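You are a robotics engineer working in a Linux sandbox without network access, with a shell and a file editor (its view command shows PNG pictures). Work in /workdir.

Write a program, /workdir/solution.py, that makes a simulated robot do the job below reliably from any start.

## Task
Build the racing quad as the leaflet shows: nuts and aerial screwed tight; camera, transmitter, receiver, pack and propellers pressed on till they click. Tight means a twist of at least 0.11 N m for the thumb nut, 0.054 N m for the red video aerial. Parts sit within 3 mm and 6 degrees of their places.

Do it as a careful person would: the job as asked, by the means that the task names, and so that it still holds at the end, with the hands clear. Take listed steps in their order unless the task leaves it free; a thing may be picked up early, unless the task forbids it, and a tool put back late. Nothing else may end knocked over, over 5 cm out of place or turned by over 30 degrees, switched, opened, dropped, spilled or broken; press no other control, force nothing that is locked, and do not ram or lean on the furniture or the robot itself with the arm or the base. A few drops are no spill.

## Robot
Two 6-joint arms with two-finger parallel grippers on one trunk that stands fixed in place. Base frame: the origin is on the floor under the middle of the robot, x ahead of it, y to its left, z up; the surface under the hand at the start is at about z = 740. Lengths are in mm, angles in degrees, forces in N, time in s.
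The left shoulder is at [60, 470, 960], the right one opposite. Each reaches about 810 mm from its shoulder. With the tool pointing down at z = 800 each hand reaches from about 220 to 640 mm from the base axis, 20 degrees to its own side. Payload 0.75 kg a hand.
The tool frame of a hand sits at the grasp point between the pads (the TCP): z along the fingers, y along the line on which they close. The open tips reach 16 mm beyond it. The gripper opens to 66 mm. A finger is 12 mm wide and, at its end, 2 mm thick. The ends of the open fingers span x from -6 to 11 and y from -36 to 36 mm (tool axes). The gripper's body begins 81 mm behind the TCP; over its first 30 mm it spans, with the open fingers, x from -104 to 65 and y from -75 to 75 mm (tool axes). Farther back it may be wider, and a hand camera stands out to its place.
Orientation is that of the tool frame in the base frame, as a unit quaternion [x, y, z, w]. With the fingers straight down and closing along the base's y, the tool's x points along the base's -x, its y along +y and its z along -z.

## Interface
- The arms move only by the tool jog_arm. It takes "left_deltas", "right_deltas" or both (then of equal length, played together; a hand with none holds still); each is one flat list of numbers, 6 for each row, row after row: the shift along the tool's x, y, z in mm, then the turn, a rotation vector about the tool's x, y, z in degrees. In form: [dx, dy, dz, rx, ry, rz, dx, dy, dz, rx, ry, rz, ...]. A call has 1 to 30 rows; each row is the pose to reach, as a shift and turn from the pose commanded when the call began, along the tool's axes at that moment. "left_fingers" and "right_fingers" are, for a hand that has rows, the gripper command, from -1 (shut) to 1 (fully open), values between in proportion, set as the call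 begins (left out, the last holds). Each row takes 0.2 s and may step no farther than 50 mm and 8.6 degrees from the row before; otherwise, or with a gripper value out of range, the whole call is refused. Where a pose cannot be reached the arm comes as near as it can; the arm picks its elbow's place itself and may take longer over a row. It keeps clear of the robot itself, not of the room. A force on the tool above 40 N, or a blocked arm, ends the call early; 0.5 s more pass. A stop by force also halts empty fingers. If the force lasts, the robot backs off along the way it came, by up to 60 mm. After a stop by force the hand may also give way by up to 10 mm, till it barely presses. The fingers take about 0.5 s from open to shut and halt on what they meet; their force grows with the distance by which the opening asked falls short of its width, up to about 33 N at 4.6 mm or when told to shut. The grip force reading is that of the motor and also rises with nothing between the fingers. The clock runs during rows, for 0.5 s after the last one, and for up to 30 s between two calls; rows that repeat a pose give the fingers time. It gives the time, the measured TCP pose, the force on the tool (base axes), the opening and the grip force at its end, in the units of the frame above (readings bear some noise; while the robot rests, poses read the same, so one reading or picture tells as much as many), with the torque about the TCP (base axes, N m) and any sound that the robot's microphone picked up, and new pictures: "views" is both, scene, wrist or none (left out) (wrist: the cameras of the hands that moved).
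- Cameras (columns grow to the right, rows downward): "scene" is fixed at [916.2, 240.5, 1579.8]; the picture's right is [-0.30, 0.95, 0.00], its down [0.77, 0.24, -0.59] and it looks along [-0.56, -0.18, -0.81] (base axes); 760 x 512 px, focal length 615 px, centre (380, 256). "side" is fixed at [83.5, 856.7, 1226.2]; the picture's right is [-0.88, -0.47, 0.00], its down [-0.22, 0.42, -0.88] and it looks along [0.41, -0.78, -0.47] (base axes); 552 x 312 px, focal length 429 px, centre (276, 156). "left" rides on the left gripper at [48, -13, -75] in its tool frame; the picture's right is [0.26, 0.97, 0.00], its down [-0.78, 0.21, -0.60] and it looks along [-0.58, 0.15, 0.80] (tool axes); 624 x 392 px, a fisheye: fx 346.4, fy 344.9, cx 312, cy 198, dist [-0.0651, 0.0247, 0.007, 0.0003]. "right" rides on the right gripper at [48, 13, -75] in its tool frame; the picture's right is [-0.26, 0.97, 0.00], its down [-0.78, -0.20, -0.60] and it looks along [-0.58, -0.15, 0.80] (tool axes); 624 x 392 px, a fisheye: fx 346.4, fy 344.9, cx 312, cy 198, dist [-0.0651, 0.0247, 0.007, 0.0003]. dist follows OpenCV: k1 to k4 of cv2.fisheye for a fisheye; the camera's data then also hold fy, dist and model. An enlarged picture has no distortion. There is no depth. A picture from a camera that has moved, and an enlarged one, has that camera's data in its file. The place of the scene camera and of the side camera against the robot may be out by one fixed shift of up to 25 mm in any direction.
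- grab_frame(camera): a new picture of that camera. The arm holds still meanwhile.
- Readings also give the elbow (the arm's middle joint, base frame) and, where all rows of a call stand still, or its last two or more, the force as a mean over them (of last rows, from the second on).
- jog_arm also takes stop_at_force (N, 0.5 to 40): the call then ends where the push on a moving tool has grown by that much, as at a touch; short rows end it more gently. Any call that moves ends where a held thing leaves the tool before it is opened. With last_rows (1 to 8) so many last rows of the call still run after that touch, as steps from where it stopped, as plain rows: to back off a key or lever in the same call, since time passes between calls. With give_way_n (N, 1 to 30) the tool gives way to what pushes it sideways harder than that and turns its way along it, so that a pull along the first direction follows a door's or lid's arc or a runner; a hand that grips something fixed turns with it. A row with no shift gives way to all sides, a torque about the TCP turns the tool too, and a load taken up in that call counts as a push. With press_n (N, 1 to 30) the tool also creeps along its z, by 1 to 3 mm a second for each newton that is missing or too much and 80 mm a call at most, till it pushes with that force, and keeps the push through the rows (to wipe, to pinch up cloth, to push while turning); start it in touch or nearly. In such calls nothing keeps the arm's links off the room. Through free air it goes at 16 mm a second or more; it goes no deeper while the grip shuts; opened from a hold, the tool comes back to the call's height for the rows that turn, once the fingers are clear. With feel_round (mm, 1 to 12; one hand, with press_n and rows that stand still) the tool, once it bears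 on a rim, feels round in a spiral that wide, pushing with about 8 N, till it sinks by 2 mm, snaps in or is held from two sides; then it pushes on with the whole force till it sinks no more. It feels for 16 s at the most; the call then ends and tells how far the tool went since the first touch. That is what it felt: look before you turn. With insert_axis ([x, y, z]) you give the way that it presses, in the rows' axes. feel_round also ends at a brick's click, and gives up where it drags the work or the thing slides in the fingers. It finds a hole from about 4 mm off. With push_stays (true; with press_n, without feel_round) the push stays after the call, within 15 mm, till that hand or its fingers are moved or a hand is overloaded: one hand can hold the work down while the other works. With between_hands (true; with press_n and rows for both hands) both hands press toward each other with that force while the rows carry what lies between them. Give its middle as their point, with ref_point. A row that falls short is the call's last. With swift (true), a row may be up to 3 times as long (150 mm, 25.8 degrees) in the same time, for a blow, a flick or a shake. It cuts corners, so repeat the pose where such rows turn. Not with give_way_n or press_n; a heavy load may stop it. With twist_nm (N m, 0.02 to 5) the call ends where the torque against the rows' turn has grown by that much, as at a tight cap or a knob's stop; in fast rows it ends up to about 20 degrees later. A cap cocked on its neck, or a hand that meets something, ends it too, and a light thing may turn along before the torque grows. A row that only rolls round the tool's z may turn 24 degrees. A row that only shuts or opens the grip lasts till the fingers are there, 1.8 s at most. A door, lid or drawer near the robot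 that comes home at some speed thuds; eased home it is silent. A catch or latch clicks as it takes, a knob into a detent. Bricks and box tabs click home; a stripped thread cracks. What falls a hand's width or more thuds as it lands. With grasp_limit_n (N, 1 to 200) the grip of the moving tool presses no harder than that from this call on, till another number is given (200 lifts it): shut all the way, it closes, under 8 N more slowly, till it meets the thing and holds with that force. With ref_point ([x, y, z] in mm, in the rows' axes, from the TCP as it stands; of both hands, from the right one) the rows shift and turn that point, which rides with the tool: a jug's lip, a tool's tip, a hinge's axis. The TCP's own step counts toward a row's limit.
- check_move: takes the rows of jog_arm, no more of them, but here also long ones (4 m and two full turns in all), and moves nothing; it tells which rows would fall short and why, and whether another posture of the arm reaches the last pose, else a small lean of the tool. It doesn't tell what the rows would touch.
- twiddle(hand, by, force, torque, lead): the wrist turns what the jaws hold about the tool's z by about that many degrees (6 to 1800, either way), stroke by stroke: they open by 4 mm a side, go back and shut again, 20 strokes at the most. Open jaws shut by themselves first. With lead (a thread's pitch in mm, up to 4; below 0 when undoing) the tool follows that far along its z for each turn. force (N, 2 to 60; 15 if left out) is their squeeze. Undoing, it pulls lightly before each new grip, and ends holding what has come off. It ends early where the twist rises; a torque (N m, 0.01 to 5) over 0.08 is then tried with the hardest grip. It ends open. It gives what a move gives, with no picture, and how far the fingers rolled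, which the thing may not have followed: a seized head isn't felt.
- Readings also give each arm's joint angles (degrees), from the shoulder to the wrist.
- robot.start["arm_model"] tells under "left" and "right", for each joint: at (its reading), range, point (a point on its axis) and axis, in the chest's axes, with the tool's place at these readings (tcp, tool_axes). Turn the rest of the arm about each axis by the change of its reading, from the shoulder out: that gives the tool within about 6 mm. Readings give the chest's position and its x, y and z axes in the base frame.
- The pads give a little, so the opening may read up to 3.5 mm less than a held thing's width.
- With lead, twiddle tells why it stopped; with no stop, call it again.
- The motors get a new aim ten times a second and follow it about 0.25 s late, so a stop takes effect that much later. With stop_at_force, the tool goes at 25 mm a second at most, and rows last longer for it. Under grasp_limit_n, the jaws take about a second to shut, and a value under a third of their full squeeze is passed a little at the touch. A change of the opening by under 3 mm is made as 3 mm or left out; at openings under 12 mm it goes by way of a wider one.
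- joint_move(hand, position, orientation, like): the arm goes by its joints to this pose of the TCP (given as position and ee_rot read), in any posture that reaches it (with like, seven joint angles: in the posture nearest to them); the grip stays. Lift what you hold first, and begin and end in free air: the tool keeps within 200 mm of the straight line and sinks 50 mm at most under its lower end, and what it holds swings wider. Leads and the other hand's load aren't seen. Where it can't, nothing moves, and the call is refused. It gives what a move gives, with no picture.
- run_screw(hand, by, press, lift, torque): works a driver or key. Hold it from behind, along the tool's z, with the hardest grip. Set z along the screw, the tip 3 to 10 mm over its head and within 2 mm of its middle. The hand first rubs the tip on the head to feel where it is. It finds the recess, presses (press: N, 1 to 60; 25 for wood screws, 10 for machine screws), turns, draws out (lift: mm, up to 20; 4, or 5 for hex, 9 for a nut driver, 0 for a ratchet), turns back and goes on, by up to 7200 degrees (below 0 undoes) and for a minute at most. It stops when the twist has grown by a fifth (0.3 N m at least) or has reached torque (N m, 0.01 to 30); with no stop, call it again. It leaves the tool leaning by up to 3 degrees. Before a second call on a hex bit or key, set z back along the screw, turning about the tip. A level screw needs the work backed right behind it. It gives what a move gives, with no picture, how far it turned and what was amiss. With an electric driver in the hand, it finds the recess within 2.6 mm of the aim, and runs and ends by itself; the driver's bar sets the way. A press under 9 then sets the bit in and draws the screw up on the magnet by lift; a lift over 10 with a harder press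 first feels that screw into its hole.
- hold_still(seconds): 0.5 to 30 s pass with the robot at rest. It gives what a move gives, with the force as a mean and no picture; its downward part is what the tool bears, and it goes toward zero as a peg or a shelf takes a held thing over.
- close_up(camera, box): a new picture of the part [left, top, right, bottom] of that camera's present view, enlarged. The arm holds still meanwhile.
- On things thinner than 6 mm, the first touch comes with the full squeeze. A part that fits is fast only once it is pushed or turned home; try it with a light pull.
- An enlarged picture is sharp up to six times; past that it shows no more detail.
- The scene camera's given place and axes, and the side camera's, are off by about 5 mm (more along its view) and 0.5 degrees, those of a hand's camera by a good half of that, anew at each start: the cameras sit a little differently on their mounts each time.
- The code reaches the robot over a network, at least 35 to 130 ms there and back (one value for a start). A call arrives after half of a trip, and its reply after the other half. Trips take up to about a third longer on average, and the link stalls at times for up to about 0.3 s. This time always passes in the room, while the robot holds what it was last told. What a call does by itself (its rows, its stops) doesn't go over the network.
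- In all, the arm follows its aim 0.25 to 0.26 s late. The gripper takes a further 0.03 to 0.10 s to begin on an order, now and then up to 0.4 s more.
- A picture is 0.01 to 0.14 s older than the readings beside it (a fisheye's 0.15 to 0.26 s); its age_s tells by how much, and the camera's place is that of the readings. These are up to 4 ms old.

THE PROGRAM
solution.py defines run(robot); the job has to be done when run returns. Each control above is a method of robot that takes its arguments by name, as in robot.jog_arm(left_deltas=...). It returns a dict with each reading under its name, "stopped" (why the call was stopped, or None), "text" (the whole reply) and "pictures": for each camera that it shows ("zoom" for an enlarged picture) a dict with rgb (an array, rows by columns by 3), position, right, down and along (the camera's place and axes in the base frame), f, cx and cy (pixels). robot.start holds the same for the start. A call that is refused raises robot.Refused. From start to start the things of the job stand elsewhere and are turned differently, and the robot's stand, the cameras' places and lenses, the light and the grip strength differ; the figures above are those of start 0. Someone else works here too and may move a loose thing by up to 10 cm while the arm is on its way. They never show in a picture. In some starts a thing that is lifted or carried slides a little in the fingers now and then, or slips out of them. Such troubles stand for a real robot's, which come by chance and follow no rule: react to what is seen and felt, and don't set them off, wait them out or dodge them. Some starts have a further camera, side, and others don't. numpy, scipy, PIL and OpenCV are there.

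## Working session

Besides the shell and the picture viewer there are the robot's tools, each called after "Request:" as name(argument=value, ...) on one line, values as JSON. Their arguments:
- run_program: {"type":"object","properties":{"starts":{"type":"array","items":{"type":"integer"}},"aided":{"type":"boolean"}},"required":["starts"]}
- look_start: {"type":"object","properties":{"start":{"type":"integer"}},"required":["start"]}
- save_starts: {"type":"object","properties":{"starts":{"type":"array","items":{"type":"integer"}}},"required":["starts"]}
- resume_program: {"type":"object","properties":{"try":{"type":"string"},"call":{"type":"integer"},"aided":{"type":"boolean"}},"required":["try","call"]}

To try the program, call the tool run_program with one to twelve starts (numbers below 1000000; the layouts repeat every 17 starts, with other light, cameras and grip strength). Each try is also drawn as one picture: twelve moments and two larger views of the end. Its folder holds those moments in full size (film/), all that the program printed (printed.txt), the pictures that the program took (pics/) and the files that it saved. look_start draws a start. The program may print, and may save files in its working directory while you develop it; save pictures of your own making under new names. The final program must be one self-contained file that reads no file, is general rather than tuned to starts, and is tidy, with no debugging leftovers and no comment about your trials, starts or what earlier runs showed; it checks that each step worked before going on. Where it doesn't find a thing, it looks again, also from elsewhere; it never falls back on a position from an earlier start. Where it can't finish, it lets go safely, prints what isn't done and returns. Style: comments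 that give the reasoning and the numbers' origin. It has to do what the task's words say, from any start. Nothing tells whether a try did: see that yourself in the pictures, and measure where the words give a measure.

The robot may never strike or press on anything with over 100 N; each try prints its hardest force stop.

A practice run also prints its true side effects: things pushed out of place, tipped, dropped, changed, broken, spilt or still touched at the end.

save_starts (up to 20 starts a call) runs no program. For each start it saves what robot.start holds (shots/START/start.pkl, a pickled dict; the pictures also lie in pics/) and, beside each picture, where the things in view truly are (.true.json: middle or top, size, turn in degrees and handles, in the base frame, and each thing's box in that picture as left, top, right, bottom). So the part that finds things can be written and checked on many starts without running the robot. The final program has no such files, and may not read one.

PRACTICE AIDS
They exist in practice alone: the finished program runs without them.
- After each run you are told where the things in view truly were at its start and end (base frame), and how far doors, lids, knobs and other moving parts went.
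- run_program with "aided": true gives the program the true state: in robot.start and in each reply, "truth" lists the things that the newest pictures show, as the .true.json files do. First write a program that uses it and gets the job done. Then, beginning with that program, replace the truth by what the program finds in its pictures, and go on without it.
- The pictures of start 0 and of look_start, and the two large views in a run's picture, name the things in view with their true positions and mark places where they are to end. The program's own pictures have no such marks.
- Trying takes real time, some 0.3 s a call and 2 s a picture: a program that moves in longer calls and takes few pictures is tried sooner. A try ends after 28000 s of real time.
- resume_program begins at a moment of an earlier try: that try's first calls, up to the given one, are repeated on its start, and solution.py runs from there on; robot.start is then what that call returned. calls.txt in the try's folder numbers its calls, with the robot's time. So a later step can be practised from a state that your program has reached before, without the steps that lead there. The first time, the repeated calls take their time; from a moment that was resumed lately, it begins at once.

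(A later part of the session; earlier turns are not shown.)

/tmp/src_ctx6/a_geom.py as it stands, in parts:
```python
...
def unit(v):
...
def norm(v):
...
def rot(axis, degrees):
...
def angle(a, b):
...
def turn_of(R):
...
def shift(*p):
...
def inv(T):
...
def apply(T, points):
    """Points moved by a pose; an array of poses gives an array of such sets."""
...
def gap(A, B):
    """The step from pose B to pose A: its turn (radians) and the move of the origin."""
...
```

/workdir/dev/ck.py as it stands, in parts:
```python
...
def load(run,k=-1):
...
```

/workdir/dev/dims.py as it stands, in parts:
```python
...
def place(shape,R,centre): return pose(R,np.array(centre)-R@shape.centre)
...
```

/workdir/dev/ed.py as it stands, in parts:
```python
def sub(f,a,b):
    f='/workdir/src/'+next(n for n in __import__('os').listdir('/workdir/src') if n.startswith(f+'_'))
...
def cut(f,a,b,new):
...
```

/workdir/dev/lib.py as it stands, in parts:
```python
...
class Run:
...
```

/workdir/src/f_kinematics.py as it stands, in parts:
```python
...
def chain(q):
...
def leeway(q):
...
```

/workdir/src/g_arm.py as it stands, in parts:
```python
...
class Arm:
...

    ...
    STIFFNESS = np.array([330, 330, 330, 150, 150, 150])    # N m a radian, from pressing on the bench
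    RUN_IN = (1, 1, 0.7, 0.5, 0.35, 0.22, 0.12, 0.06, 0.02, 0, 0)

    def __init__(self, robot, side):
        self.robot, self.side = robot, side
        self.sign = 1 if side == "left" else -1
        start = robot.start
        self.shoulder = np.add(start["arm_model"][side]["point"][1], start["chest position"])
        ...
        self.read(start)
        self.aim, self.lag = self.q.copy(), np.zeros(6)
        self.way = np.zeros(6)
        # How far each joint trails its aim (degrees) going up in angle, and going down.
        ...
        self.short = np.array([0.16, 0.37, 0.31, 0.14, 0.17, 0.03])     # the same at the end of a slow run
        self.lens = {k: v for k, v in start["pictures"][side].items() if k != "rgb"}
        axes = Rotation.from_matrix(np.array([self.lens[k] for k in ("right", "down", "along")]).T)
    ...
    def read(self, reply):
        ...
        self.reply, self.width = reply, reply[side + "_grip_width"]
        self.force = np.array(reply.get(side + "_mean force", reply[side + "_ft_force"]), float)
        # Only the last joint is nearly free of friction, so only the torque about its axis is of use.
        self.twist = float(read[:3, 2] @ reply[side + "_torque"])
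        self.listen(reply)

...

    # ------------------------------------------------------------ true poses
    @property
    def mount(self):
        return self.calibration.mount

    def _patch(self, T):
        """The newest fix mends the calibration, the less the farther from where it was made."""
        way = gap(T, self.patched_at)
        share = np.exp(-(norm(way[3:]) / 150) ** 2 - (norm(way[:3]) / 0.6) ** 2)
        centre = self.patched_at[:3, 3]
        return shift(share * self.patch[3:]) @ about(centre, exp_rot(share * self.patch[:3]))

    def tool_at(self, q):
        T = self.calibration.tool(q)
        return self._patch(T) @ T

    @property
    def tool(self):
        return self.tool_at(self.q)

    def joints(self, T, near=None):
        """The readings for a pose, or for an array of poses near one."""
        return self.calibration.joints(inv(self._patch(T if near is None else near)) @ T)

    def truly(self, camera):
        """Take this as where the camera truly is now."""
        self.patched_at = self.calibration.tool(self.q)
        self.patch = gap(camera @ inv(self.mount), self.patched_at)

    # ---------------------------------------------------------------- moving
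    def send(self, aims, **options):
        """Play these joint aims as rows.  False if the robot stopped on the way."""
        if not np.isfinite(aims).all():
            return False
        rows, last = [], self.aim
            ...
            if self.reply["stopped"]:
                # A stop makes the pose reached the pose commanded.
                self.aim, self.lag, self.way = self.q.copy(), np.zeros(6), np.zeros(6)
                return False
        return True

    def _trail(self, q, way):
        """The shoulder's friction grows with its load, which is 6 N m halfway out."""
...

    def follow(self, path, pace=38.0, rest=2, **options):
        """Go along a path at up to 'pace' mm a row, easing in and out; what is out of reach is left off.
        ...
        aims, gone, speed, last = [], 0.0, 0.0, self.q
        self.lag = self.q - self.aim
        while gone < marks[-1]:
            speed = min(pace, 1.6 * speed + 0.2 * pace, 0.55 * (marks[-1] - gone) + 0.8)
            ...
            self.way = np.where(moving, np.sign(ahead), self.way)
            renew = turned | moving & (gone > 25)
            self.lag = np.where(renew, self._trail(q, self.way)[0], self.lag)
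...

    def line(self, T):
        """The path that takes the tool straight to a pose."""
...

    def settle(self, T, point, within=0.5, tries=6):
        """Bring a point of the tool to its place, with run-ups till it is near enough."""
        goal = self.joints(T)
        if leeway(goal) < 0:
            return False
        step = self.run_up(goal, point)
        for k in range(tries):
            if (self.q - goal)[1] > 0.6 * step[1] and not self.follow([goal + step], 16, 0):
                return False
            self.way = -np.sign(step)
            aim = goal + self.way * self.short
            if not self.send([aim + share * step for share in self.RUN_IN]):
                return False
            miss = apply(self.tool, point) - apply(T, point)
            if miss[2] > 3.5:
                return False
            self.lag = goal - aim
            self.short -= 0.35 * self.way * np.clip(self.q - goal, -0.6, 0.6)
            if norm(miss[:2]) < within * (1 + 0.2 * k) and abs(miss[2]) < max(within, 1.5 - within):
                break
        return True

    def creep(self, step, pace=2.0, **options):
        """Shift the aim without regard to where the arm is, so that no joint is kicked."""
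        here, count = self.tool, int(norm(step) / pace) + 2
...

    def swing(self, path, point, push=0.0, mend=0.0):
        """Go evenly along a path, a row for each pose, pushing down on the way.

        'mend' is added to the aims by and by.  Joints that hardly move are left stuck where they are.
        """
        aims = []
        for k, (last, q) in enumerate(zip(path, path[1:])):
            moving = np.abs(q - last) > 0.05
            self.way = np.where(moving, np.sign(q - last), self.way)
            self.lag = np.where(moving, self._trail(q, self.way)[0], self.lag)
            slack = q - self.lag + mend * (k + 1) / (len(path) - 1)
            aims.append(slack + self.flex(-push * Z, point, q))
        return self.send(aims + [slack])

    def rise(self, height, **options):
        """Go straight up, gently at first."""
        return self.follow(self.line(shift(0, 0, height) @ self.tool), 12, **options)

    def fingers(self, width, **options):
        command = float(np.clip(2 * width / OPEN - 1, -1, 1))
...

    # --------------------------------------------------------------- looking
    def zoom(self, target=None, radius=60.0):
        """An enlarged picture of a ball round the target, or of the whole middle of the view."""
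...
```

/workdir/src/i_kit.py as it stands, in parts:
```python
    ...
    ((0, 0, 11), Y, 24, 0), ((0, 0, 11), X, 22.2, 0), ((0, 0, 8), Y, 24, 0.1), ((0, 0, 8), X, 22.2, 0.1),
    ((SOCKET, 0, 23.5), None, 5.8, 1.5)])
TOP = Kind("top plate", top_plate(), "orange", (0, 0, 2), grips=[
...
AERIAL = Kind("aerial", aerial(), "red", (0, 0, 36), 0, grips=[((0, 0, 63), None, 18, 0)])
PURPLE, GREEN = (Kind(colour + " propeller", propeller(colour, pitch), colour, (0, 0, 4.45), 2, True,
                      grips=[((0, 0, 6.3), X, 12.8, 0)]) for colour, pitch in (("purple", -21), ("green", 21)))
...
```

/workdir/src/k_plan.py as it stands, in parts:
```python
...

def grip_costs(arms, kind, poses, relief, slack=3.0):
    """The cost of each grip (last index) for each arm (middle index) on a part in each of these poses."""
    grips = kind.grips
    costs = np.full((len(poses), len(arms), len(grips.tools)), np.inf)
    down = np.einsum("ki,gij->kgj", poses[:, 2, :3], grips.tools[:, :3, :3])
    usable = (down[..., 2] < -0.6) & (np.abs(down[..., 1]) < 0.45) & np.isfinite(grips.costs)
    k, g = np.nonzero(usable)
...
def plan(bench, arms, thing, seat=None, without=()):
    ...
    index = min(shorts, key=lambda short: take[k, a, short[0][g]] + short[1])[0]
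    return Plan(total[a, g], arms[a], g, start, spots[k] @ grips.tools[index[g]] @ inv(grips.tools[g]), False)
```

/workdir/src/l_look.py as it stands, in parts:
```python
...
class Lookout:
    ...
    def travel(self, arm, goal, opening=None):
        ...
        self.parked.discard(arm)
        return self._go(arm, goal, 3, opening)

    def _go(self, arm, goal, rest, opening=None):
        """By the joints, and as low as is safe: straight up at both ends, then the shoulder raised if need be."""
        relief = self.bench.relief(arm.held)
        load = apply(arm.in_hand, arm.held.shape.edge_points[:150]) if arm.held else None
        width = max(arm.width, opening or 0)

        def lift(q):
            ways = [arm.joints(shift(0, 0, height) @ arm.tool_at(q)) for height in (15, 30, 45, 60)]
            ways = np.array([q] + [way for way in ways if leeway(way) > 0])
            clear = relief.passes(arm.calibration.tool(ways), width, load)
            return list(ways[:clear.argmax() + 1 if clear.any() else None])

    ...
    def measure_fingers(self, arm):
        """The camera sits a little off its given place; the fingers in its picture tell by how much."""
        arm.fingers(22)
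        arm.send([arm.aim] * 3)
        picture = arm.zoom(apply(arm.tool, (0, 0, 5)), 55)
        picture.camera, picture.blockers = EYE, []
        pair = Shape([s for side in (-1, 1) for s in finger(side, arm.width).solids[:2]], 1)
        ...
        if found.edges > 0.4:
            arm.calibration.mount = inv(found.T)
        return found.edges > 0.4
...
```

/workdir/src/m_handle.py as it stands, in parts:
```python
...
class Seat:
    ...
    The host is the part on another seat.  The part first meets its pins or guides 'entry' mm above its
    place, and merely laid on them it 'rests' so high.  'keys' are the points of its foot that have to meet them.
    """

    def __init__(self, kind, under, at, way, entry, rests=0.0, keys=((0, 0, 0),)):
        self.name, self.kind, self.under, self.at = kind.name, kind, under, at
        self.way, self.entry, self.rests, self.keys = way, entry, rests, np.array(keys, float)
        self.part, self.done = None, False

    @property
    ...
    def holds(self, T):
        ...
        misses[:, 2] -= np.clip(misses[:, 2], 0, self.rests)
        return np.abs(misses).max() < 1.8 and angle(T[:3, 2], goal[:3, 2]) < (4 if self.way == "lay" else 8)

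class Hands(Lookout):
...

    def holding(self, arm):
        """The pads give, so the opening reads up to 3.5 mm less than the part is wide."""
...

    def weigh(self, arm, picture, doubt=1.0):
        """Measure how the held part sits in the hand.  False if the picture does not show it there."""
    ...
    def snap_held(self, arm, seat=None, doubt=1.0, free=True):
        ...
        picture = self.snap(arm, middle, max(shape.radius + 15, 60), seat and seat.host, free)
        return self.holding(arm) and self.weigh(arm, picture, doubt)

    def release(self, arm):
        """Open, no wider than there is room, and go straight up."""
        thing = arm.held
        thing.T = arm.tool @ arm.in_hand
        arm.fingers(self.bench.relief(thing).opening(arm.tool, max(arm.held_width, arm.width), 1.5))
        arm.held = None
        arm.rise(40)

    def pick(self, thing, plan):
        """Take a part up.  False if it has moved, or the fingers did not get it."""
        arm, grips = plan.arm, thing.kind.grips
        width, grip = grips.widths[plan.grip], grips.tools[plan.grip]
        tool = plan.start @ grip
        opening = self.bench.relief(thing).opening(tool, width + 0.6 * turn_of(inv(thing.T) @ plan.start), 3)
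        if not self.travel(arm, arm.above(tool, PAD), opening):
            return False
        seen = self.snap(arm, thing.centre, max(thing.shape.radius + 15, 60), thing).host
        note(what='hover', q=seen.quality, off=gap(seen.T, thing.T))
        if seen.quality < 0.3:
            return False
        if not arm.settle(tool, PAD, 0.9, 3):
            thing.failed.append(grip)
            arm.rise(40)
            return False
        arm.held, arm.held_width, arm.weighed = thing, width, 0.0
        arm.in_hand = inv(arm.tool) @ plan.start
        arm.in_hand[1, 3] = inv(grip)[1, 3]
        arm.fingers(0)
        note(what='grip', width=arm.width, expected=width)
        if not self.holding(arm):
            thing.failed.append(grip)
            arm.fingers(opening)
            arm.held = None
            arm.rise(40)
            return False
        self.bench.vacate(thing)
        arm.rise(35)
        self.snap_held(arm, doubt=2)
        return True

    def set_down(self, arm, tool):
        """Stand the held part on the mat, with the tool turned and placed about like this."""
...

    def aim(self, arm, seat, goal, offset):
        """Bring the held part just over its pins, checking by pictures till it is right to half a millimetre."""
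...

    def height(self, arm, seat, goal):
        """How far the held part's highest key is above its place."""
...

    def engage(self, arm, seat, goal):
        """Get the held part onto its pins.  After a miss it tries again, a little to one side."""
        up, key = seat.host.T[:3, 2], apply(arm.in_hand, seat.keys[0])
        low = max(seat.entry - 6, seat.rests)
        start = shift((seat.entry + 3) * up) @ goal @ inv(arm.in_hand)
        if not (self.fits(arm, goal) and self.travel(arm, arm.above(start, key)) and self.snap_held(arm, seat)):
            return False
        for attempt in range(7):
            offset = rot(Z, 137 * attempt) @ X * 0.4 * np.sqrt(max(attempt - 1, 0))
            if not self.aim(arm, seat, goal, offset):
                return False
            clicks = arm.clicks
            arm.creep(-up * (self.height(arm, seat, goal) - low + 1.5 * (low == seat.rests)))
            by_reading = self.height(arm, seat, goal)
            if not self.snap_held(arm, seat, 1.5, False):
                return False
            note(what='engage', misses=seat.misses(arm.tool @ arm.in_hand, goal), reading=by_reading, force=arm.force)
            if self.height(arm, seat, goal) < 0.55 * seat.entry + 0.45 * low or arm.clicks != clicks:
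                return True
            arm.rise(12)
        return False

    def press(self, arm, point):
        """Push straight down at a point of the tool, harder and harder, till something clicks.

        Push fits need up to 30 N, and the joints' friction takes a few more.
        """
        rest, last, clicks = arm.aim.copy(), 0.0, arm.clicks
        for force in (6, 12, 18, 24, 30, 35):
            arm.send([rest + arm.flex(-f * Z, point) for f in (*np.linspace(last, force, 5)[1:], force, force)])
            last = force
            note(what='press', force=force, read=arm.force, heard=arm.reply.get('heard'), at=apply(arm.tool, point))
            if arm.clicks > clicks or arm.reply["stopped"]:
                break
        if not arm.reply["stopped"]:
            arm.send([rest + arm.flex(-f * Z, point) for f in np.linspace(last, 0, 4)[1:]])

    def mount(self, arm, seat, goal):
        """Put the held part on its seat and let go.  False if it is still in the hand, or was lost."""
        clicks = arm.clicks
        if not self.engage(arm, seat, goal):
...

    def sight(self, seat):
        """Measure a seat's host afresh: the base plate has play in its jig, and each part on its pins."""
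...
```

```bash
cd /workdir && cat > dev/t_E4.py <<'E'
exec(open('/workdir/dev/lib.py').read())
D=pickle.load(open('/tmp/D.pkl','rb'))
REF=np.array([300.,0,0]);U=np.r_[[np.radians(1)]*3,1,1,1]
SAG=np.array([0,.17,.11,.4,.2,0]);FR=np.array([.16,.27,.28,.17,.18,.15]);LD=np.array([0,.07,0,0,0,0])
for d in D:
    d['JE']=np.linalg.inv(jacobian(d['aim'],REF))*U;d['wt']=weights_on(d['aim']);d['J']=jacobian(d['aim'],apply(chain(d['aim'])[0],PAD))
def test(useF=1.,qE=.0,sb=0.,sf=.1,sep=0,cart=0,show=0,gate=9):
    out=[];G={}
    for d in D: G.setdefault(d['g'],[]).append(d)
    for g,L in G.items():
        sg=1 if g[1]=='left' else -1
        x=np.r_[-.76*sg,-.76,0,1.2,-1.3*sg,3,np.zeros(18)];P=np.diag(np.r_[.3,.2,.1,1,1,1.5,np.full(6,sf)*[.5,1.5,1,1,1,1],np.full(6,sb)*[.4,1,1,1,1,1],np.full(6,sep*1.)*[.5,1,1,1,1,1]]**2+1e-9)
        P0=P.copy();prev=None
        for d in L:
            k=np.exp(-np.abs(d['q']-d['q0']).max()/40) if d['by']=='follow' else 1
            x[12:18]*=k;P[12:18]*=k;P[:,12:18]*=k;P[12:18,12:18]+=P0[12:18,12:18]*(1-k*k)
            P[:6,:6]+=np.diag(np.r_[.1,.1,.1,1,1,1]*qE)**2
            st=d['by']=='settle' and abs(d['F'][2])<4;fo=d['by']=='follow' and np.abs(d['q']-d['q0']).max()>8
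            if not(st or fo and useF): continue
            H=np.c_[d['JE'],-np.diag(d['way']),np.eye(6),np.eye(6)*st]
            r=d['q']-d['aim']-(SAG*d['wt']-d['way']*(FR+LD*abs(d['wt'])))-H@x
            if st: out.append(np.r_[(d['J']@r)[3:],prev!='s'])
            prev='s' if st else 'f'
            N=np.diag(np.array([.08,.15,.2,.17,.22,.2])**2)*(1 if st else useF**2)
            if cart: v=np.array([0,.5,-1,0,.7,0])*cart;N=N+np.outer(v,v)
            S=H@P@H.T+N;m=r@np.linalg.solve(S,r)
            if m>gate: S=H@P@H.T+N*m/gate
            K=P@H.T@np.linalg.inv(S);x=x+K@r;P=P-K@H@P
        if show and len(L)>300: print(g,x[:12].round(2),x[18:].round(2))
    o=np.array(out);f=o[:,3]>0
    return f'first {o[f,:3].mean(0).round(2)} {o[f,:3].std(0).round(2)} later {o[~f,:3].mean(0).round(2)} {o[~f,:3].std(0).round(2)} maxz {np.sort(o[:,2])[-3:].round(1)} lat<.6: {(np.hypot(o[:,0],o[:,1])<.6).mean():.2f}'
for kw in [dict(useF=0),dict(useF=1.5),dict(useF=1.5,sep=.1),dict(useF=1.5,sep=.1,sb=.1),dict(useF=1.5,sep=.1,sb=.2),dict(useF=3,sep=.1,sb=.2),dict(useF=1.5,sep=.1,sb=.1,cart=.3),dict(useF=0,sb=.15,cart=.3),dict(useF=2,sep=.1,qE=.1,cart=.3),dict(useF=2,sep=.1,qE=.1,sb=.1,cart=.3,show=0)]: print(kw,test(**kw))
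S=[d for d in D if d['by']=='settle' and abs(d['F'][2])<4]
E
python3 dev/t_E4.py
```

```text
{'useF': 0} first [ 0.22 -0.11  1.41] [0.73 1.01 1.99] later [ 0.04 -0.02 -0.11] [0.87 0.73 1.51] maxz [4.1 5.2 6.6] lat<.6: 0.30
{'useF': 1.5} first [-0.03 -0.02  0.1 ] [0.85 0.72 1.34] later [-0.   -0.04 -0.22] [0.87 0.74 1.52] maxz [3.8 3.9 4. ] lat<.6: 0.32
{'useF': 1.5, 'sep': 0.1} first [ 0.01 -0.01  0.13] [0.85 0.73 1.34] later [ 0.05 -0.01 -0.16] [0.87 0.73 1.52] maxz [3.9 4.1 4.1] lat<.6: 0.31
{'useF': 1.5, 'sep': 0.1, 'sb': 0.1} first [-0.01 -0.03  0.03] [0.81 0.73 1.32] later [ 0.01 -0.02 -0.09] [0.75 0.68 1.39] maxz [3.7 3.8 3.9] lat<.6: 0.34
{'useF': 1.5, 'sep': 0.1, 'sb': 0.2} first [-0.02 -0.05 -0.11] [0.82 0.78 1.46] later [ 0.   -0.01 -0.05] [0.7  0.65 1.41] maxz [4.  4.2 4.4] lat<.6: 0.35
{'useF': 3, 'sep': 0.1, 'sb': 0.2} first [ 0.01 -0.03  0.04] [0.8  0.71 1.35] later [ 0.01 -0.01 -0.04] [0.71 0.65 1.41] maxz [3.7 4.5 4.6] lat<.6: 0.35
{'useF': 1.5, 'sep': 0.1, 'sb': 0.1, 'cart': 0.3} first [ 0.02 -0.02  0.06] [0.79 0.72 1.31] later [ 0.03 -0.02 -0.06] [0.73 0.67 1.38] maxz [3.5 3.7 3.9] lat<.6: 0.34
{'useF': 0, 'sb': 0.15, 'cart': 0.3} first [ 0.22 -0.11  1.41] [0.73 1.01 1.99] later [ 0.03 -0.01 -0.01] [0.73 0.67 1.38] maxz [4.3 5.2 6.6] lat<.6: 0.34
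{'useF': 2, 'sep': 0.1, 'qE': 0.1, 'cart': 0.3} first [0.1  0.02 0.12] [0.72 0.65 1.26] later [-0.01  0.01 -0.06] [0.7  0.64 1.39] maxz [3.7 3.8 4. ] lat<.6: 0.36
{'useF': 2, 'sep': 0.1, 'qE': 0.1, 'sb': 0.1, 'cart': 0.3, 'show': 0} first [0.07 0.01 0.04] [0.72 0.65 1.24] later [-0.01  0.   -0.05] [0.68 0.63 1.37] maxz [3.7 3.9 4.1] lat<.6: 0.37
```

```bash
cd /workdir && cat > /tmp/a.py <<'E'
exec(open('/workdir/dev/lib.py').read())
R=Run('020_start6');n=[c['n'] for c in R.calls if c['r'].get('heard')=='snap'][0];print(n)
C={c['n']:c for c in R.calls}
for s in R.sends:
    if n-3<=s['n']<=n+6:
        r=C[s['n']]['r'];t={x['name'][:7]:(np.array(x['centre']).astype(int).tolist(),int(x['yaw']),x['tilt']) for x in r['truth'] if x['name'].startswith(('video t','base','frame'))}
        print(s['n'],s['by'],C[s['n']]['kw'].get(s['side']+'_fingers'),s['tool'][:3,3].round(1),s['tool'][:3,2].round(2),s['tool'][:3,1].round(2),s['force'].round(),s['width'],r[s['side']+'_grip_force'],t)
# grip force after openings
import collections
o=[]
for d in sorted(glob.glob('runs/020_*')):
    R=Run(d.split('/')[-1]);C={c['n']:c for c in R.calls}
    for a,s in zip(R.sends,R.sends[1:]):
        f=C[s['n']]['kw'].get(s['side']+'_fingers')
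        if s['by']=='fingers' and f is not None and f>-1 and C[a['n']]['r'][s['side']+'_grip_force']>8: o.append((C[s['n']]['r'][s['side']+'_grip_force'],s['width']-33*(f+1),d[-2:],s['n'],s['tag'],round(s['width']-a['width'],1)))
g=np.array([x[:2] for x in o]);print(len(o),np.percentile(g,[1,10,50,90,99],axis=0).T);print([x for x in o if x[0]>1.5 or abs(x[1])>.8][:14])
E
python3 /tmp/a.py
```

```text
226
223 creep None [492.4 -97.2 784.7] [-0.03  0.07 -1.  ] [-1.   -0.    0.03] [-3. -3.  4.] 20.8 32.8 {'video t': ([502, -101, 773], -90, 2)}
225 press None [493.4 -96.9 783.5] [-0.03  0.07 -1.  ] [-1.   -0.    0.03] [-1. -1. 14.] 20.8 32.7 {'video t': ([503, -101, 772], -90, 2)}
226 press None [493.  -96.9 783. ] [-0.03  0.07 -1.  ] [-1.   -0.    0.03] [-0. -0. 15.] 20.8 33.3 {'video t': ([503, -101, 772], -90, 2)}
227 press None [493.3 -96.4 782.9] [-0.03  0.07 -1.  ] [-1.   -0.    0.03] [-2. -2.  2.] 20.8 33.3 {'video t': ([503, -101, 772], -90, 2)}
228 fingers -0.23636363636363633 [492.9 -96.3 781.4] [-0.03  0.07 -1.  ] [-1.   -0.01  0.03] [-2. -2.  2.] 27.2 9.7 {'video t': ([502, -101, 772], -90, 0)}
229 follow None [492.1 -97.  804.1] [-0.04  0.06 -1.  ] [-1.   -0.    0.04] [ 0.  0. -2.] 25.4 3.1 {'video t': ([500, -101, 792], -90, 7)}
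230 follow None [ 296.7 -432.5 1038.7] [ 0.    0.01 -1.  ] [0.01 1.   0.01] [ 2.  0. -1.] 25.4 4.4 {'video t': ([305, -430, 1024], -179, 11)}
231 follow 1.0 [460.6 241.9 874.1] [ 0.07 -0.49 -0.87] [-0.12  0.86 -0.49] [-2.  1.  0.] 65.8 0.0 {'video t': ([305, -430, 1023], -179, 12)}
372 [[ 0.    0.    0.1   0.19  0.83]
 [-0.6  -0.3   0.1   0.7   0.8 ]]
[(0.1, 0.8000000000000007, '15', 177, 'thumb nut', 10.0), (0.0, 0.8000000000000007, '15', 183, 'thumb nut', 10.0), (0.1, 0.8000000000000007, '15', 187, 'thumb nut', 10.0), (0.0, 0.8000000000000007, '15', 191, 'thumb nut', 10.0), (0.0, 0.8000000000000007, '15', 195, 'thumb nut', 10.0), (0.0, 0.8000000000000007, '15', 199, 'thumb nut', 10.0), (0.1, 0.8000000000000007, '15', 203, 'thumb nut', 10.0), (0.0, 0.8000000000000007, '15', 207, 'thumb nut', 10.0), (0.4, 0.8000000000000007, '15', 211, 'thumb nut', 10.0), (0.1, 0.8000000000000007, '15', 215, 'thumb nut', 10.0), (0.0, 0.8000000000000007, '15', 219, 'thumb nut', 10.0), (0.0, 0.8000000000000007, '15', 223, 'thumb nut', 10.0), (0.1, 0.8000000000000007, '15', 231, 'thumb nut', 10.0), (0.0, 0.8000000000000007, '15', 235, 'thumb nut', 10.0)]
```

```bash
cd /workdir && cat > /tmp/a.py <<'E'
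exec(open('/workdir/dev/lib.py').read())
for st in (15,5,13):
  R=Run(f'020_start{st}');cur=None;k=0
  for n in R.notes:
    if n['what']=='stroke':
        k+=1
        if k>3 or st==13 and k>1: break
        print('\n',st,n['call'],'stroke',n['side'],round(n['lean']),n['degrees']);last=None;c=0
    if n['what']=='turn' and (last is None or (n['miss']!=last).any()) and n['step']>15 and c<12:
        last=n['miss'];c+=1;print(n['call'],n['miss'].round(1),n['off'].round(1),end=' | ')
E
python3 /tmp/a.py; echo; O=- python3 dev/t_fix.py 9 15 1 10 6 2>&1 | cut -c1-200
```

```text
 15 165 stroke right 15 145
176 [ 0.2 -0.6 30.2] [-0.7  1.8 -1.3] | 182 [ 1.9 -0.  -0.4] [-0.3  1.8 -1.1] | 186 [0.8 0.1 1. ] [-0.8  1.7 -0. ] | 190 [-0.2  0.9  0.4] [ 0.3  1.4 -0.4] | 194 [ 0.9 -0.5 -0.2] [-0.4  2.4 -2.7] | 198 [0.  0.3 0.4] [-0.3  0.3 -1.3] | 202 [0.1 1.1 0.5] [ 0.7  1.1 -0.7] | 206 [0.9 0.2 1.1] [-0.7  1.7 -0.3] | 210 [ 0.2  0.1 -0. ] [-0.6  1.8 -1.7] | 214 [ 0.3  0.1 -0.2] [ 0.1  0.8 -1.3] | 218 [-0.2  1.1  0.8] [ 0.3 -0.2 -1.8] | 222 [0.3 0.8 1.8] [ 1.   0.4 -1.3] | 
 15 324 stroke right 15 145

 15 421 stroke right 15 145

 5 184 stroke left 0 330
191 [ 3.  -1.  33.9] [-0.3  0.5 -2.3] | 203 [-0.7  2.2 -5. ] [-0.   0.9 -1.8] | 215 [-1.5  2.4 -4.2] [-0.5  0.9 -1.4] | 225 [-1.   2.7 -3. ] [ 0.4  1.  -2.2] | 237 [-1.3  2.7 -4.9] [ 0.1  0.7 -1.4] | 249 [-0.6  1.3 -3.8] [-0.4  1.3 -1.7] | 257 [-1.1  2.1 -4.2] [ 0.   1.5 -2.2] | 
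 5 286 stroke left 0 330

 5 302 stroke left 0 330

 13 979 stroke right 35 110
988 [ 1.2 -1.3 35.6] [ 1.   0.5 -2.4] | 994 [ 1.7 -1.5 -2.1] [ 1.2 -0.  -2.5] | 998 [ 0.6  0.3 -0.3] [ 1.7 -0.1 -1.5] | 1002 [-0.1  0.4 -0.7] [ 1.7 -0.1 -0.9] | 1006 [ 0.6 -0.5  0.3] [ 2.  -0.1 -0.3] | 1010 [0.  0.5 0.3] [ 1.7  0.3 -0.9] | 1014 [-0.2  0.4  0.1] [ 2. -0.  0.] | 1018 [ 0.4 -0.7 -0.2] [ 1.8 -0.4 -1.5] | 1022 [-0.2 -0.  -0. ] [ 1.7 -0.1  0.1] | 1026 [0.7 0.8 0.5] [ 2.5 -0.5  0. ] | 1030 [-0.3 -0.3  1. ] [2.1 0.  0.5] | 1034 [ 0.6 -0.1 -0. ] [ 0.8 -0.4 -0.1] | 
9 (50, -50) Ptra:r32 Pcam:r0 t9:r0/330 t10:r0/330 t11:r25/105 t12:r35/85 Prec:r0 Ppac:r12 a15:r40/95 Paer:r32 Ppur:r0 Pgre:r12 Pgre:r22 Ppur:l32 1
15 (50, -50) Ptra:r22 Pcam:r0 t9:r0/330 t10:r0/330 t11:r25/105 t12:r35/85 Prec:r12 Ppac:r12 a15:r40/95 Paer:r32 Ppur:r0 Pgre:r12 Pgre:r22 Ppur:l32 2
1 (50, -100) Ptra:r22 Pcam:r0 t9:r0/330 t10:r0/330 t11:r25/125 t12:r30/105 Prec:r0 Ppac:r12 a15:r40/110 Paer:r22 Ppur:r0 Pgre:r12 Pgre:r12 Ppur:l42 2
10 (0, 100) Ptra:l12 Pcam:l0 t9:l0/330 t10:l0/330 t11:l25/140 t12:l0/330 Prec:l0 Ppac:l0 a15:l25/125 Paer:l22 Ppur:l0 Pgre:l0 Pgre:l32 Ppur:l12 2
6 (-50, -100) Ptra:r12 Pcam:r0 t9:r0/330 t10:r0/330 t11:r0/330 t12:r0/330 Prec:r0 Ppac:r0 a15:r10/155 Paer:r12 Ppur:r0 Pgre:r0 Pgre:r0 Ppur:r22 2
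```

```bash
cd /workdir && cp -r src dev/src_020 && cat > /tmp/e.py <<'E'
exec(open('/workdir/dev/ed.py').read())
sub('g','''    RUN_IN = (1, 1, 0.7, 0.5, 0.35, 0.22, 0.12, 0.06, 0.02, 0, 0)
''','''    RUN_IN = (1, 1, 0.7, 0.5, 0.35, 0.22, 0.12, 0.06, 0.02, 0, 0)
    # A joint comes to rest off its aim: it sags by so many degrees for each N m of weight, and friction
    # holds it back, the shoulder's more with its load.  Both are fitted to the readings after free moves.
    SAG, LOADED = np.array([0, 0.17, 0.11, 0.4, 0.2, 0]), np.array([0, 0.07, 0, 0, 0, 0])
    FRICTION, SCATTER = np.array([0.16, 0.27, 0.28, 0.17, 0.18, 0.15]), np.array([0.08, 0.2, 0.3, 0.17, 0.25, 0.2])
''')
cut('g','        self.aim, self.lag = self.q.copy(), np.zeros(6)\n','        self.lens =','''        self.friction = self.FRICTION.copy()
        self.lose_aim()
''')
sub('g','''        self.force = np.array(''','''        self.squeeze = reply[side + "_grip_force"]
        self.force = np.array(''')
sub('g','''        self.twist = float(read[:3, 2] @ reply[side + "_torque"])
''','''        # It counts against a clockwise turn.
        self.twist = -float(read[:3, 2] @ reply[side + "_torque"])
''')
sub('g','''    # ------------------------------------------------------------ true poses
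''','''    @property
    def holding(self):
        """The pads give, so the opening reads up to 3.5 mm less than the part is wide."""
        return -4.6 < self.width - self.held_width < 3

    # --------------------------------------------------------------- the aim
    # Rows are steps from the pose commanded, which no reading tells.  So it is estimated, along with
    # the joints' friction, from where the arm comes to rest (a Kalman filter).
    def lose_aim(self):
        """At the start and after a stop, it is only known that the arm hangs below its aim."""
        self.way = np.zeros(6)
        self.aim = self.q - self.lag_at(self.q)
        self.unsure = np.diag(np.r_[np.radians([0.4] * 3), [2] * 3, [0.1] * 6] ** 2)

    def lag_at(self, q):
        """How far the joints rest from their aims, having come the way that they last moved."""
        load = weights_on(q)
        return self.SAG * load - self.way * (self.friction + self.LOADED * np.abs(load))

    def learn(self, roughness):
        """Mend the aim by the reading after a move through free air; a wild reading counts for less."""
        slopes = np.c_[np.linalg.inv(jacobian(self.aim, 300 * X)), -np.diag(self.way)]
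        self.unsure[:6, :6] += np.diag(np.r_[np.radians([0.015] * 3), [0.15] * 3] ** 2)
        miss = self.q - self.aim - self.lag_at(self.q)
        spread, noise = slopes @ self.unsure @ slopes.T, np.diag((roughness * self.SCATTER) ** 2)
        noise *= max(miss @ np.linalg.solve(spread + noise, miss) / 9, 1)
        gain = self.unsure @ slopes.T @ np.linalg.inv(spread + noise)
        self.aim = self.aim + slopes[:, :6] @ gain[:6] @ miss
        self.friction += gain[6:] @ miss
        self.unsure -= gain @ slopes @ self.unsure

    # ------------------------------------------------------------ true poses
''')
sub('g','''                # A stop makes the pose reached the pose commanded.
                self.aim, self.lag, self.way = self.q.copy(), np.zeros(6), np.zeros(6)
''','''                self.lose_aim()
''')
cut('g','    def _trail(self','    def follow(','')
sub('g','''        self.lag = self.q - self.aim
''','''        lag = self.q - self.aim
''')
cut('g','''            renew = turned | moving''','''    def line(''','''            lag = np.where(turned | moving & (gone > 25), self.lag_at(q), lag)
            aims.append(q - lag)
            last = q
        went = self.send(aims + aims[-1:] * rest, **options)
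        if went and marks[-1] > 60:
            self.learn(2)
        return went

''')
cut('g','    def settle(self','    def creep(','''    def settle(self, T, point, within=0.5, tries=6):
        """Bring a point of the tool to its place, with run-ups till it is near enough.

        Its height scatters by 1.4 mm, so one that twice ends 3 mm high has met something.
        """
        goal = self.joints(T)
        if leeway(goal) < 0:
            return False
        step, high = self.run_up(goal, point), 0
        for k in range(tries + 1):
            if (self.q - goal)[1] > 0.6 * step[1] and not self.follow([goal + step], 16, 0):
                return False
            self.way = -np.sign(step)
            if not self.send([goal - self.lag_at(goal) + share * step for share in self.RUN_IN]):
                return False
            miss = apply(self.tool, point) - apply(T, point)
            high = high + 1 if miss[2] > 3 else 0
            if not high:
                self.learn(1)
            if high > 1 or not high and (k + 1 >= tries or norm(miss[:2]) < within * (1 + 0.2 * k) and miss[2] > -2):
                break
        return not high

''')
cut('g','    def swing(self','    def fingers(','''    def swing(self, path, point, push=0.0, mend=0.0):
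        """Go evenly along a path, a row for each pose, pushing down on the way; 'mend' is added by and by.

        A joint that is held by friction alone slowly creeps, so one that is to stand still is eased.
        """
        if not push:
            self.way = self.way * (np.ptp(path, axis=0) > 0.3)
        aims = []
        for k, (last, q) in enumerate(zip(path, path[1:])):
            self.way = np.where(np.abs(q - last) > 0.05, np.sign(q - last), self.way)
            slack = q - self.lag_at(q) + mend * (k + 1) / (len(path) - 1)
            aims.append(slack + self.flex(-push * Z, point, q))
        return self.send(aims + [slack])

    def rise(self, height, way=Z):
        """Go straight up, or another way, gently at first."""
        return self.follow(self.line(shift(height * way) @ self.tool), 12)

''')
sub('g','''    # --------------------------------------------------------------- looking
''','''    def let_go(self, opening, **options):
        """Open till the fingers bear on nothing: wider if they still pinch, less wide if they are hemmed in."""
        for _ in range(3):
            self.fingers(opening, **options)
            if self.squeeze < 2:
                break
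            opening = self.width + (4 if self.width > opening else -2)

    # --------------------------------------------------------------- looking
''')
# l_look
sub('l','''        return self._go(arm, goal, 3, opening)

    def _go(self, arm, goal, rest, opening=None):
''','''        return self._go(arm, goal, 3, opening)

    def _go(self, arm, goal, rest, opening=None):
        """Go on after a stop, unless it was for a part that slipped out."""
        for _ in range(3):
            if self._cross(arm, goal, rest, opening):
                return True
            if not arm.reply["stopped"] or arm.held and not arm.holding:
                break
        return False

    def _cross(self, arm, goal, rest, opening):
''')
sub('l','''        """The camera sits a little off its given place; the fingers in its picture tell by how much."""
''','''        """The camera sits a little off its given place; the fingers in its picture tell by how much.

        By touch, the fingers are 2.8 mm farther along the line of sight than their outline suggests.
        """
''')
sub('l','arm.calibration.mount = inv(found.T)','arm.calibration.mount = inv(found.T @ shift(-2, 0.5 * arm.sign, 1.9))')
# kit
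sub('i','((SOCKET, 0, 23.5), None, 5.8, 1.5)','((SOCKET, 0, 23.5), None, 5.8, 2.5)')
sub('i','''PURPLE, GREEN = (''','''# Its head hides its foot from a camera that looks along it, within 16 degrees.
AERIAL.grips.costs += 8 * (AERIAL.grips.tools[:, 2, :3] @ unit((48, 0, -75) - PAD) > np.cos(np.radians(16)))
PURPLE, GREEN = (''')
# plan
sub('k','''def grip_costs(arms, kind, poses, relief, slack=3.0):
    """The cost of each grip (last index) for each arm (middle index) on a part in each of these poses."""
''','''def grip_costs(arms, kind, poses, relief, slack=3.0, slope=0.45):
    """The cost of each grip (last index) for each arm (middle index) on a part in each of these poses.

    The open fingers need 'slack' mm each, and the line on which they close may rise by 'slope'.
    """
''')
sub('k','< 0.45) & np.isfinite','< slope) & np.isfinite')
sub('k','''    return Plan(total[a, g], arms[a], g, start, spots[k] @ grips.tools[index[g]] @ inv(grips.tools[g]), False)
''','''    return Plan(total[a, g], arms[a], g, start, spots[k] @ grips.tools[index[g]] @ inv(grips.tools[g]), False)


def tumble(bench, arms, thing):
    """A leg for a part that no chain of grips sets upright: let go as nearly upright as can be, it falls the rest."""
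    kind, relief = thing.kind, bench.relief(thing)
    first = grip_costs(arms, kind, thing.T[None], relief)[0]
    spots = free_spots(bench, thing, arms, False)
    spots = spots[spots[:, 2, 2] > 0.99][::4]
    for tilt in range(20, int(angle(thing.T[2, :3], Z)) - 30, 10) if len(spots) else ():
        tilted = [kind.grounded(rot(axis, tilt)) for axis in (X, Y, -X, -Y)]
        poses = (spots[:, None] @ inv(kind.rests[0]) @ tilted).reshape(-1, 4, 4)
        total = first + grip_costs(arms, kind, shift(0, 0, 2) @ poses, relief, 3.0, 0.8)
        if np.isfinite(total).any():
            k, a, g = np.unravel_index(total.argmin(), total.shape)
            return Plan(total[k, a, g], arms[a], g, thing.T, poses[k], False)
    return None
''')
# handle
sub('m','''        return np.abs(misses).max() < 1.8 and angle''','''        # Nothing but its thread can keep a nut or the aerial upright so near its place.
        misses[:, :2] /= 2 if self.way == "screw" else 1
        return np.abs(misses).max() < 1.8 and angle''')
cut('m','    def holding(self, arm)','    def weigh(','')
sub('m','return self.holding(arm) and self.weigh','return arm.holding and self.weigh')
cut('m','    def release(self','    def set_down(','''    def release(self, arm):
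        """Open, no wider than there is room, and go straight up; a finger that is under the part is drawn out."""
        thing, tool = arm.held, arm.tool
        thing.T = tool @ arm.in_hand
        arm.let_go(self.bench.relief(thing).opening(tool, max(arm.held_width, arm.width), 1.5))
        arm.held = None
        arm.rise(40, Z if abs(tool[2, 1]) < 0.3 else -tool[:3, 2])

    def pick(self, thing, plan):
        """Take a part up.  False if it has moved, or the fingers did not get it."""
        arm, grips = plan.arm, thing.kind.grips
        width, grip = grips.widths[plan.grip], grips.tools[plan.grip]
        tool = plan.start @ grip
        # More room is needed round a part that lies askew, and by fingers that slope but come straight down.
        depth = apply(thing.T, thing.shape.vertices)[:, 2].max() - apply(tool, PAD)[2] + 4
        more = 0.6 * turn_of(inv(thing.T) @ plan.start) + 2 * depth * abs(tool[2, 1])
        opening = self.bench.relief(thing).opening(tool, width + more, 3)
        if not self.travel(arm, arm.above(tool, PAD), opening):
            return False
        seen = self.snap(arm, thing.centre, max(thing.shape.radius + 15, 60), thing).host
        note(what='hover', q=seen.quality, off=gap(seen.T, thing.T))
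        if seen.quality < 0.3:
            return False
        if not arm.settle(tool, PAD, 1.0, 3):
            thing.failed.append(grip)
            arm.rise(40)
            return False
        high = apply(arm.tool, PAD)[2] - apply(tool, PAD)[2]
        if high > 1.2:
            arm.creep(-high * Z)
        arm.held, arm.held_width, arm.weighed = thing, width, 0.0
        arm.in_hand = inv(arm.tool) @ plan.start
        arm.in_hand[1, 3] = inv(grip)[1, 3]
        arm.fingers(0)
        note(what='grip', width=arm.width, expected=width, high=apply(arm.tool, PAD)[2] - apply(tool, PAD)[2])
        if 3 <= arm.width - width < 8:
            # A part that lies askew may come into line only once it is off the ground.
            arm.rise(12)
            if not arm.holding:
                arm.rise(-12)
        if not arm.holding:
            thing.failed.append(grip)
            arm.let_go(opening)
            arm.held = None
            arm.rise(40)
            return False
        self.bench.vacate(thing)
        arm.rise(35)
        self.snap_held(arm, doubt=2)
        return True

''')
cut('m','    def aim(self','    def height(','''    def aim(self, arm, seat, hover, careful):
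        """Bring the held part just over its pins; if careful, checking by pictures till it is right to half a mm."""
        for k in range(4):
            if not arm.settle(hover @ inv(arm.in_hand), apply(arm.in_hand, seat.keys[0]), *((0.5, 6) if careful else (0.8, 2))):
                return False
            if not careful:
                break
            if not self.snap_held(arm, seat, 0.6):
                return False
            misses = seat.misses(arm.tool @ arm.in_hand, hover)
            note(what='aim', misses=misses, tries=k)
            if np.linalg.norm(misses[:, :2], axis=1).max() < 0.6 + 0.15 * k:
                break
        return True

''')
cut('m','    def engage(self','    def sight(','''    def engage(self, arm, seat, goal):
        """Get the held part onto its pins.  After a miss it tries again, a little to one side."""
        up, key = seat.host.T[:3, 2], apply(arm.in_hand, seat.keys[0])
        low = max(seat.entry - 6, seat.rests)
        enough, hover = 0.55 * seat.entry + 0.45 * low, shift((seat.entry + 3) * up) @ goal
        if not (self.fits(arm, goal) and self.travel(arm, arm.above(hover @ inv(arm.in_hand), key))
                and self.snap_held(arm, seat)):
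            return False
        for attempt in range(12):
            offset = rot(Z, 137 * attempt) @ X * 0.33 * np.sqrt(max(attempt - 1, 0))
            if not self.aim(arm, seat, shift(offset) @ hover, attempt % 4 == 0):
                return False
            clicks = arm.clicks
            for _ in range(2):
                arm.creep(-up * (self.height(arm, seat, goal) - low + 1.5 * (low == seat.rests)))
                # On top of the pins it would push with 8 N or so; with less, the joints may merely have stuck.
                if self.height(arm, seat, goal) < enough - 0.5 or arm.force[2] > 5:
                    break
            if not self.snap_held(arm, seat, 1.5, False):
                return False
            misses = seat.misses(arm.tool @ arm.in_hand, goal)
            note(what='engage', misses=misses, force=arm.force)
            if misses[:, 2].max() < enough and norm(misses[0, :2]) < seat.play or arm.clicks != clicks:
                return True
            arm.rise(12)
        return False

    def press(self, arm, point):
        """Push straight down at a point of the tool, harder and harder, till something clicks.

        Push fits need up to 30 N.  The joints' friction takes a few more, and so does a part that sinks.
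        """
        rest, last, clicks = arm.aim.copy(), 0.0, arm.clicks
        for force in (8, 15, 21, 27, 32, 37, 42):
            arm.send([rest + arm.flex(-f * Z, point) for f in (*np.linspace(last, force, 5)[1:], force, force)])
            last = force
            note(what='press', force=force, read=arm.force, heard=arm.reply.get('heard'), at=apply(arm.tool, point))
            if arm.clicks > clicks or arm.reply["stopped"] or arm.force[2] > 32:
                break
        if not arm.reply["stopped"]:
            arm.send([rest + arm.flex(-f * Z, point) for f in np.linspace(last, 0, 4)[1:]])

    def mount(self, arm, seat, goal):
        """Put the held part on its seat and let go.  False if it is still in the hand, or was lost."""
        clicks = arm.clicks
        for _ in range(2):
            if not self.engage(arm, seat, goal):
                return False
            if seat.way == "click" and arm.clicks <= clicks:
                self.press(arm, PAD)
            if seat.way != "click" or arm.clicks > clicks or not arm.holding:
                break
            # It may have caught on a guide; then it is lifted off and put on anew.
            if self.snap_held(arm, seat, 1.5, False) and self.height(arm, seat, goal) < 2.5:
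                break
        for push in (0.5, 2, 4) if seat.way == "lay" else ():
            arm.creep(-seat.host.T[:3, 2] * (self.height(arm, seat, goal) + push), 2.5)
            self.snap_held(arm, seat, 1.5, False)
            note(what='down', misses=seat.misses(arm.tool @ arm.in_hand, goal), force=arm.force)
            if self.height(arm, seat, goal) < 1.2:
                break
        self.release(arm)
        return True

''')
sub('m','''    place, and merely laid on them it 'rests' so high.  'keys' are the points of its foot that have to meet them.
    """

    def __init__(self, kind, under, at, way, entry, rests=0.0, keys=((0, 0, 0),)):
''','''    place, and merely laid on them it 'rests' so high.  'keys' are the points of its foot that have to meet them,
    and farther off than its 'play' it has missed them.
    """

    def __init__(self, kind, under, at, way, entry, rests=0.0, keys=((0, 0, 0),), play=3.0):
''')
sub('m','''        self.part, self.done = None, False
''','''        self.play, self.part, self.done = play, None, False
''')
E
python3 /tmp/e.py && python3 - <<'E'
exec(open('/workdir/dev/lib.py').read())
D=pickle.load(open('/tmp/D.pkl','rb'))
# replay: filter with folded aim
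class A(Arm):
    def __init__(s): pass
out=[];G={}
for d in D: G.setdefault(d['g'],[]).append(d)
for g,L in G.items():
    if g[2]: continue
    a=A();a.friction=a.FRICTION.copy();a.q=L[0]['q0'];a.lose_aim();E=chain(a.aim)[0]@inv(chain(L[0]['q0'])[0]);first=True;k=0
    for d in L:
        st=d['by']=='settle' and abs(d['F'][2])<4;fo=d['by']=='follow' and np.abs(d['q']-d['q0']).max()>8
        if not(st or fo): continue
        a.aim=solve_joints(E@chain(d['aim'])[0]);a.q=d['q'];a.way=d['way']
        c=(jacobian(a.q,apply(chain(a.q)[0],PAD))@(a.q-a.aim-a.lag_at(a.q)))[3:]
        if k==0: print(c.round(1),end=' ')
        k+=1
        if st: out.append(c)
        a.learn(1 if st else 2);E=chain(a.aim)[0]@inv(chain(d['aim'])[0])
o=np.array(out);print('\n',o.mean(0),o.std(0),np.sort(o[:,2])[-5:],a.friction)
E
```

```text
[ 1.2  0.6 -0.7] [-0.8  1.5 -2.8] [ 1.4 -0.4 -0.4] [-0.6 -0.5 -2.7] [-0.2  0.5 -0.4] [ 0.7 -0.3 -1.7] [ 0.7  0.6 -0.8] [ 0.2 -0.5 -0.6] [ 0.6  0.5 -1.3] [ 1.3  1.4 -1.4] [ 0.8  0.2 -0.9] [-0.1  0.9 -0.7] [0.5 0.7 0.8] [ 0.9 -0.9 -2.6] [-0.2 -0.5 -1. ] [-0.   0.8 -1.3] [ 0.6 -0.2 -0.2] [-0.8  0.9 -4.1] [0.  0.5 0.1] [-0.5  0.  -0.9] [ 0.4  0.5 -0.3] [ 0.1  0.5 -0.5] 
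 [-0.03 -0.   -0.06] [0.72 0.66 1.4 ] [3.16 3.19 3.25 3.86 4.1 ] [0.15 0.33 0.29 0.17 0.16 0.19]
```

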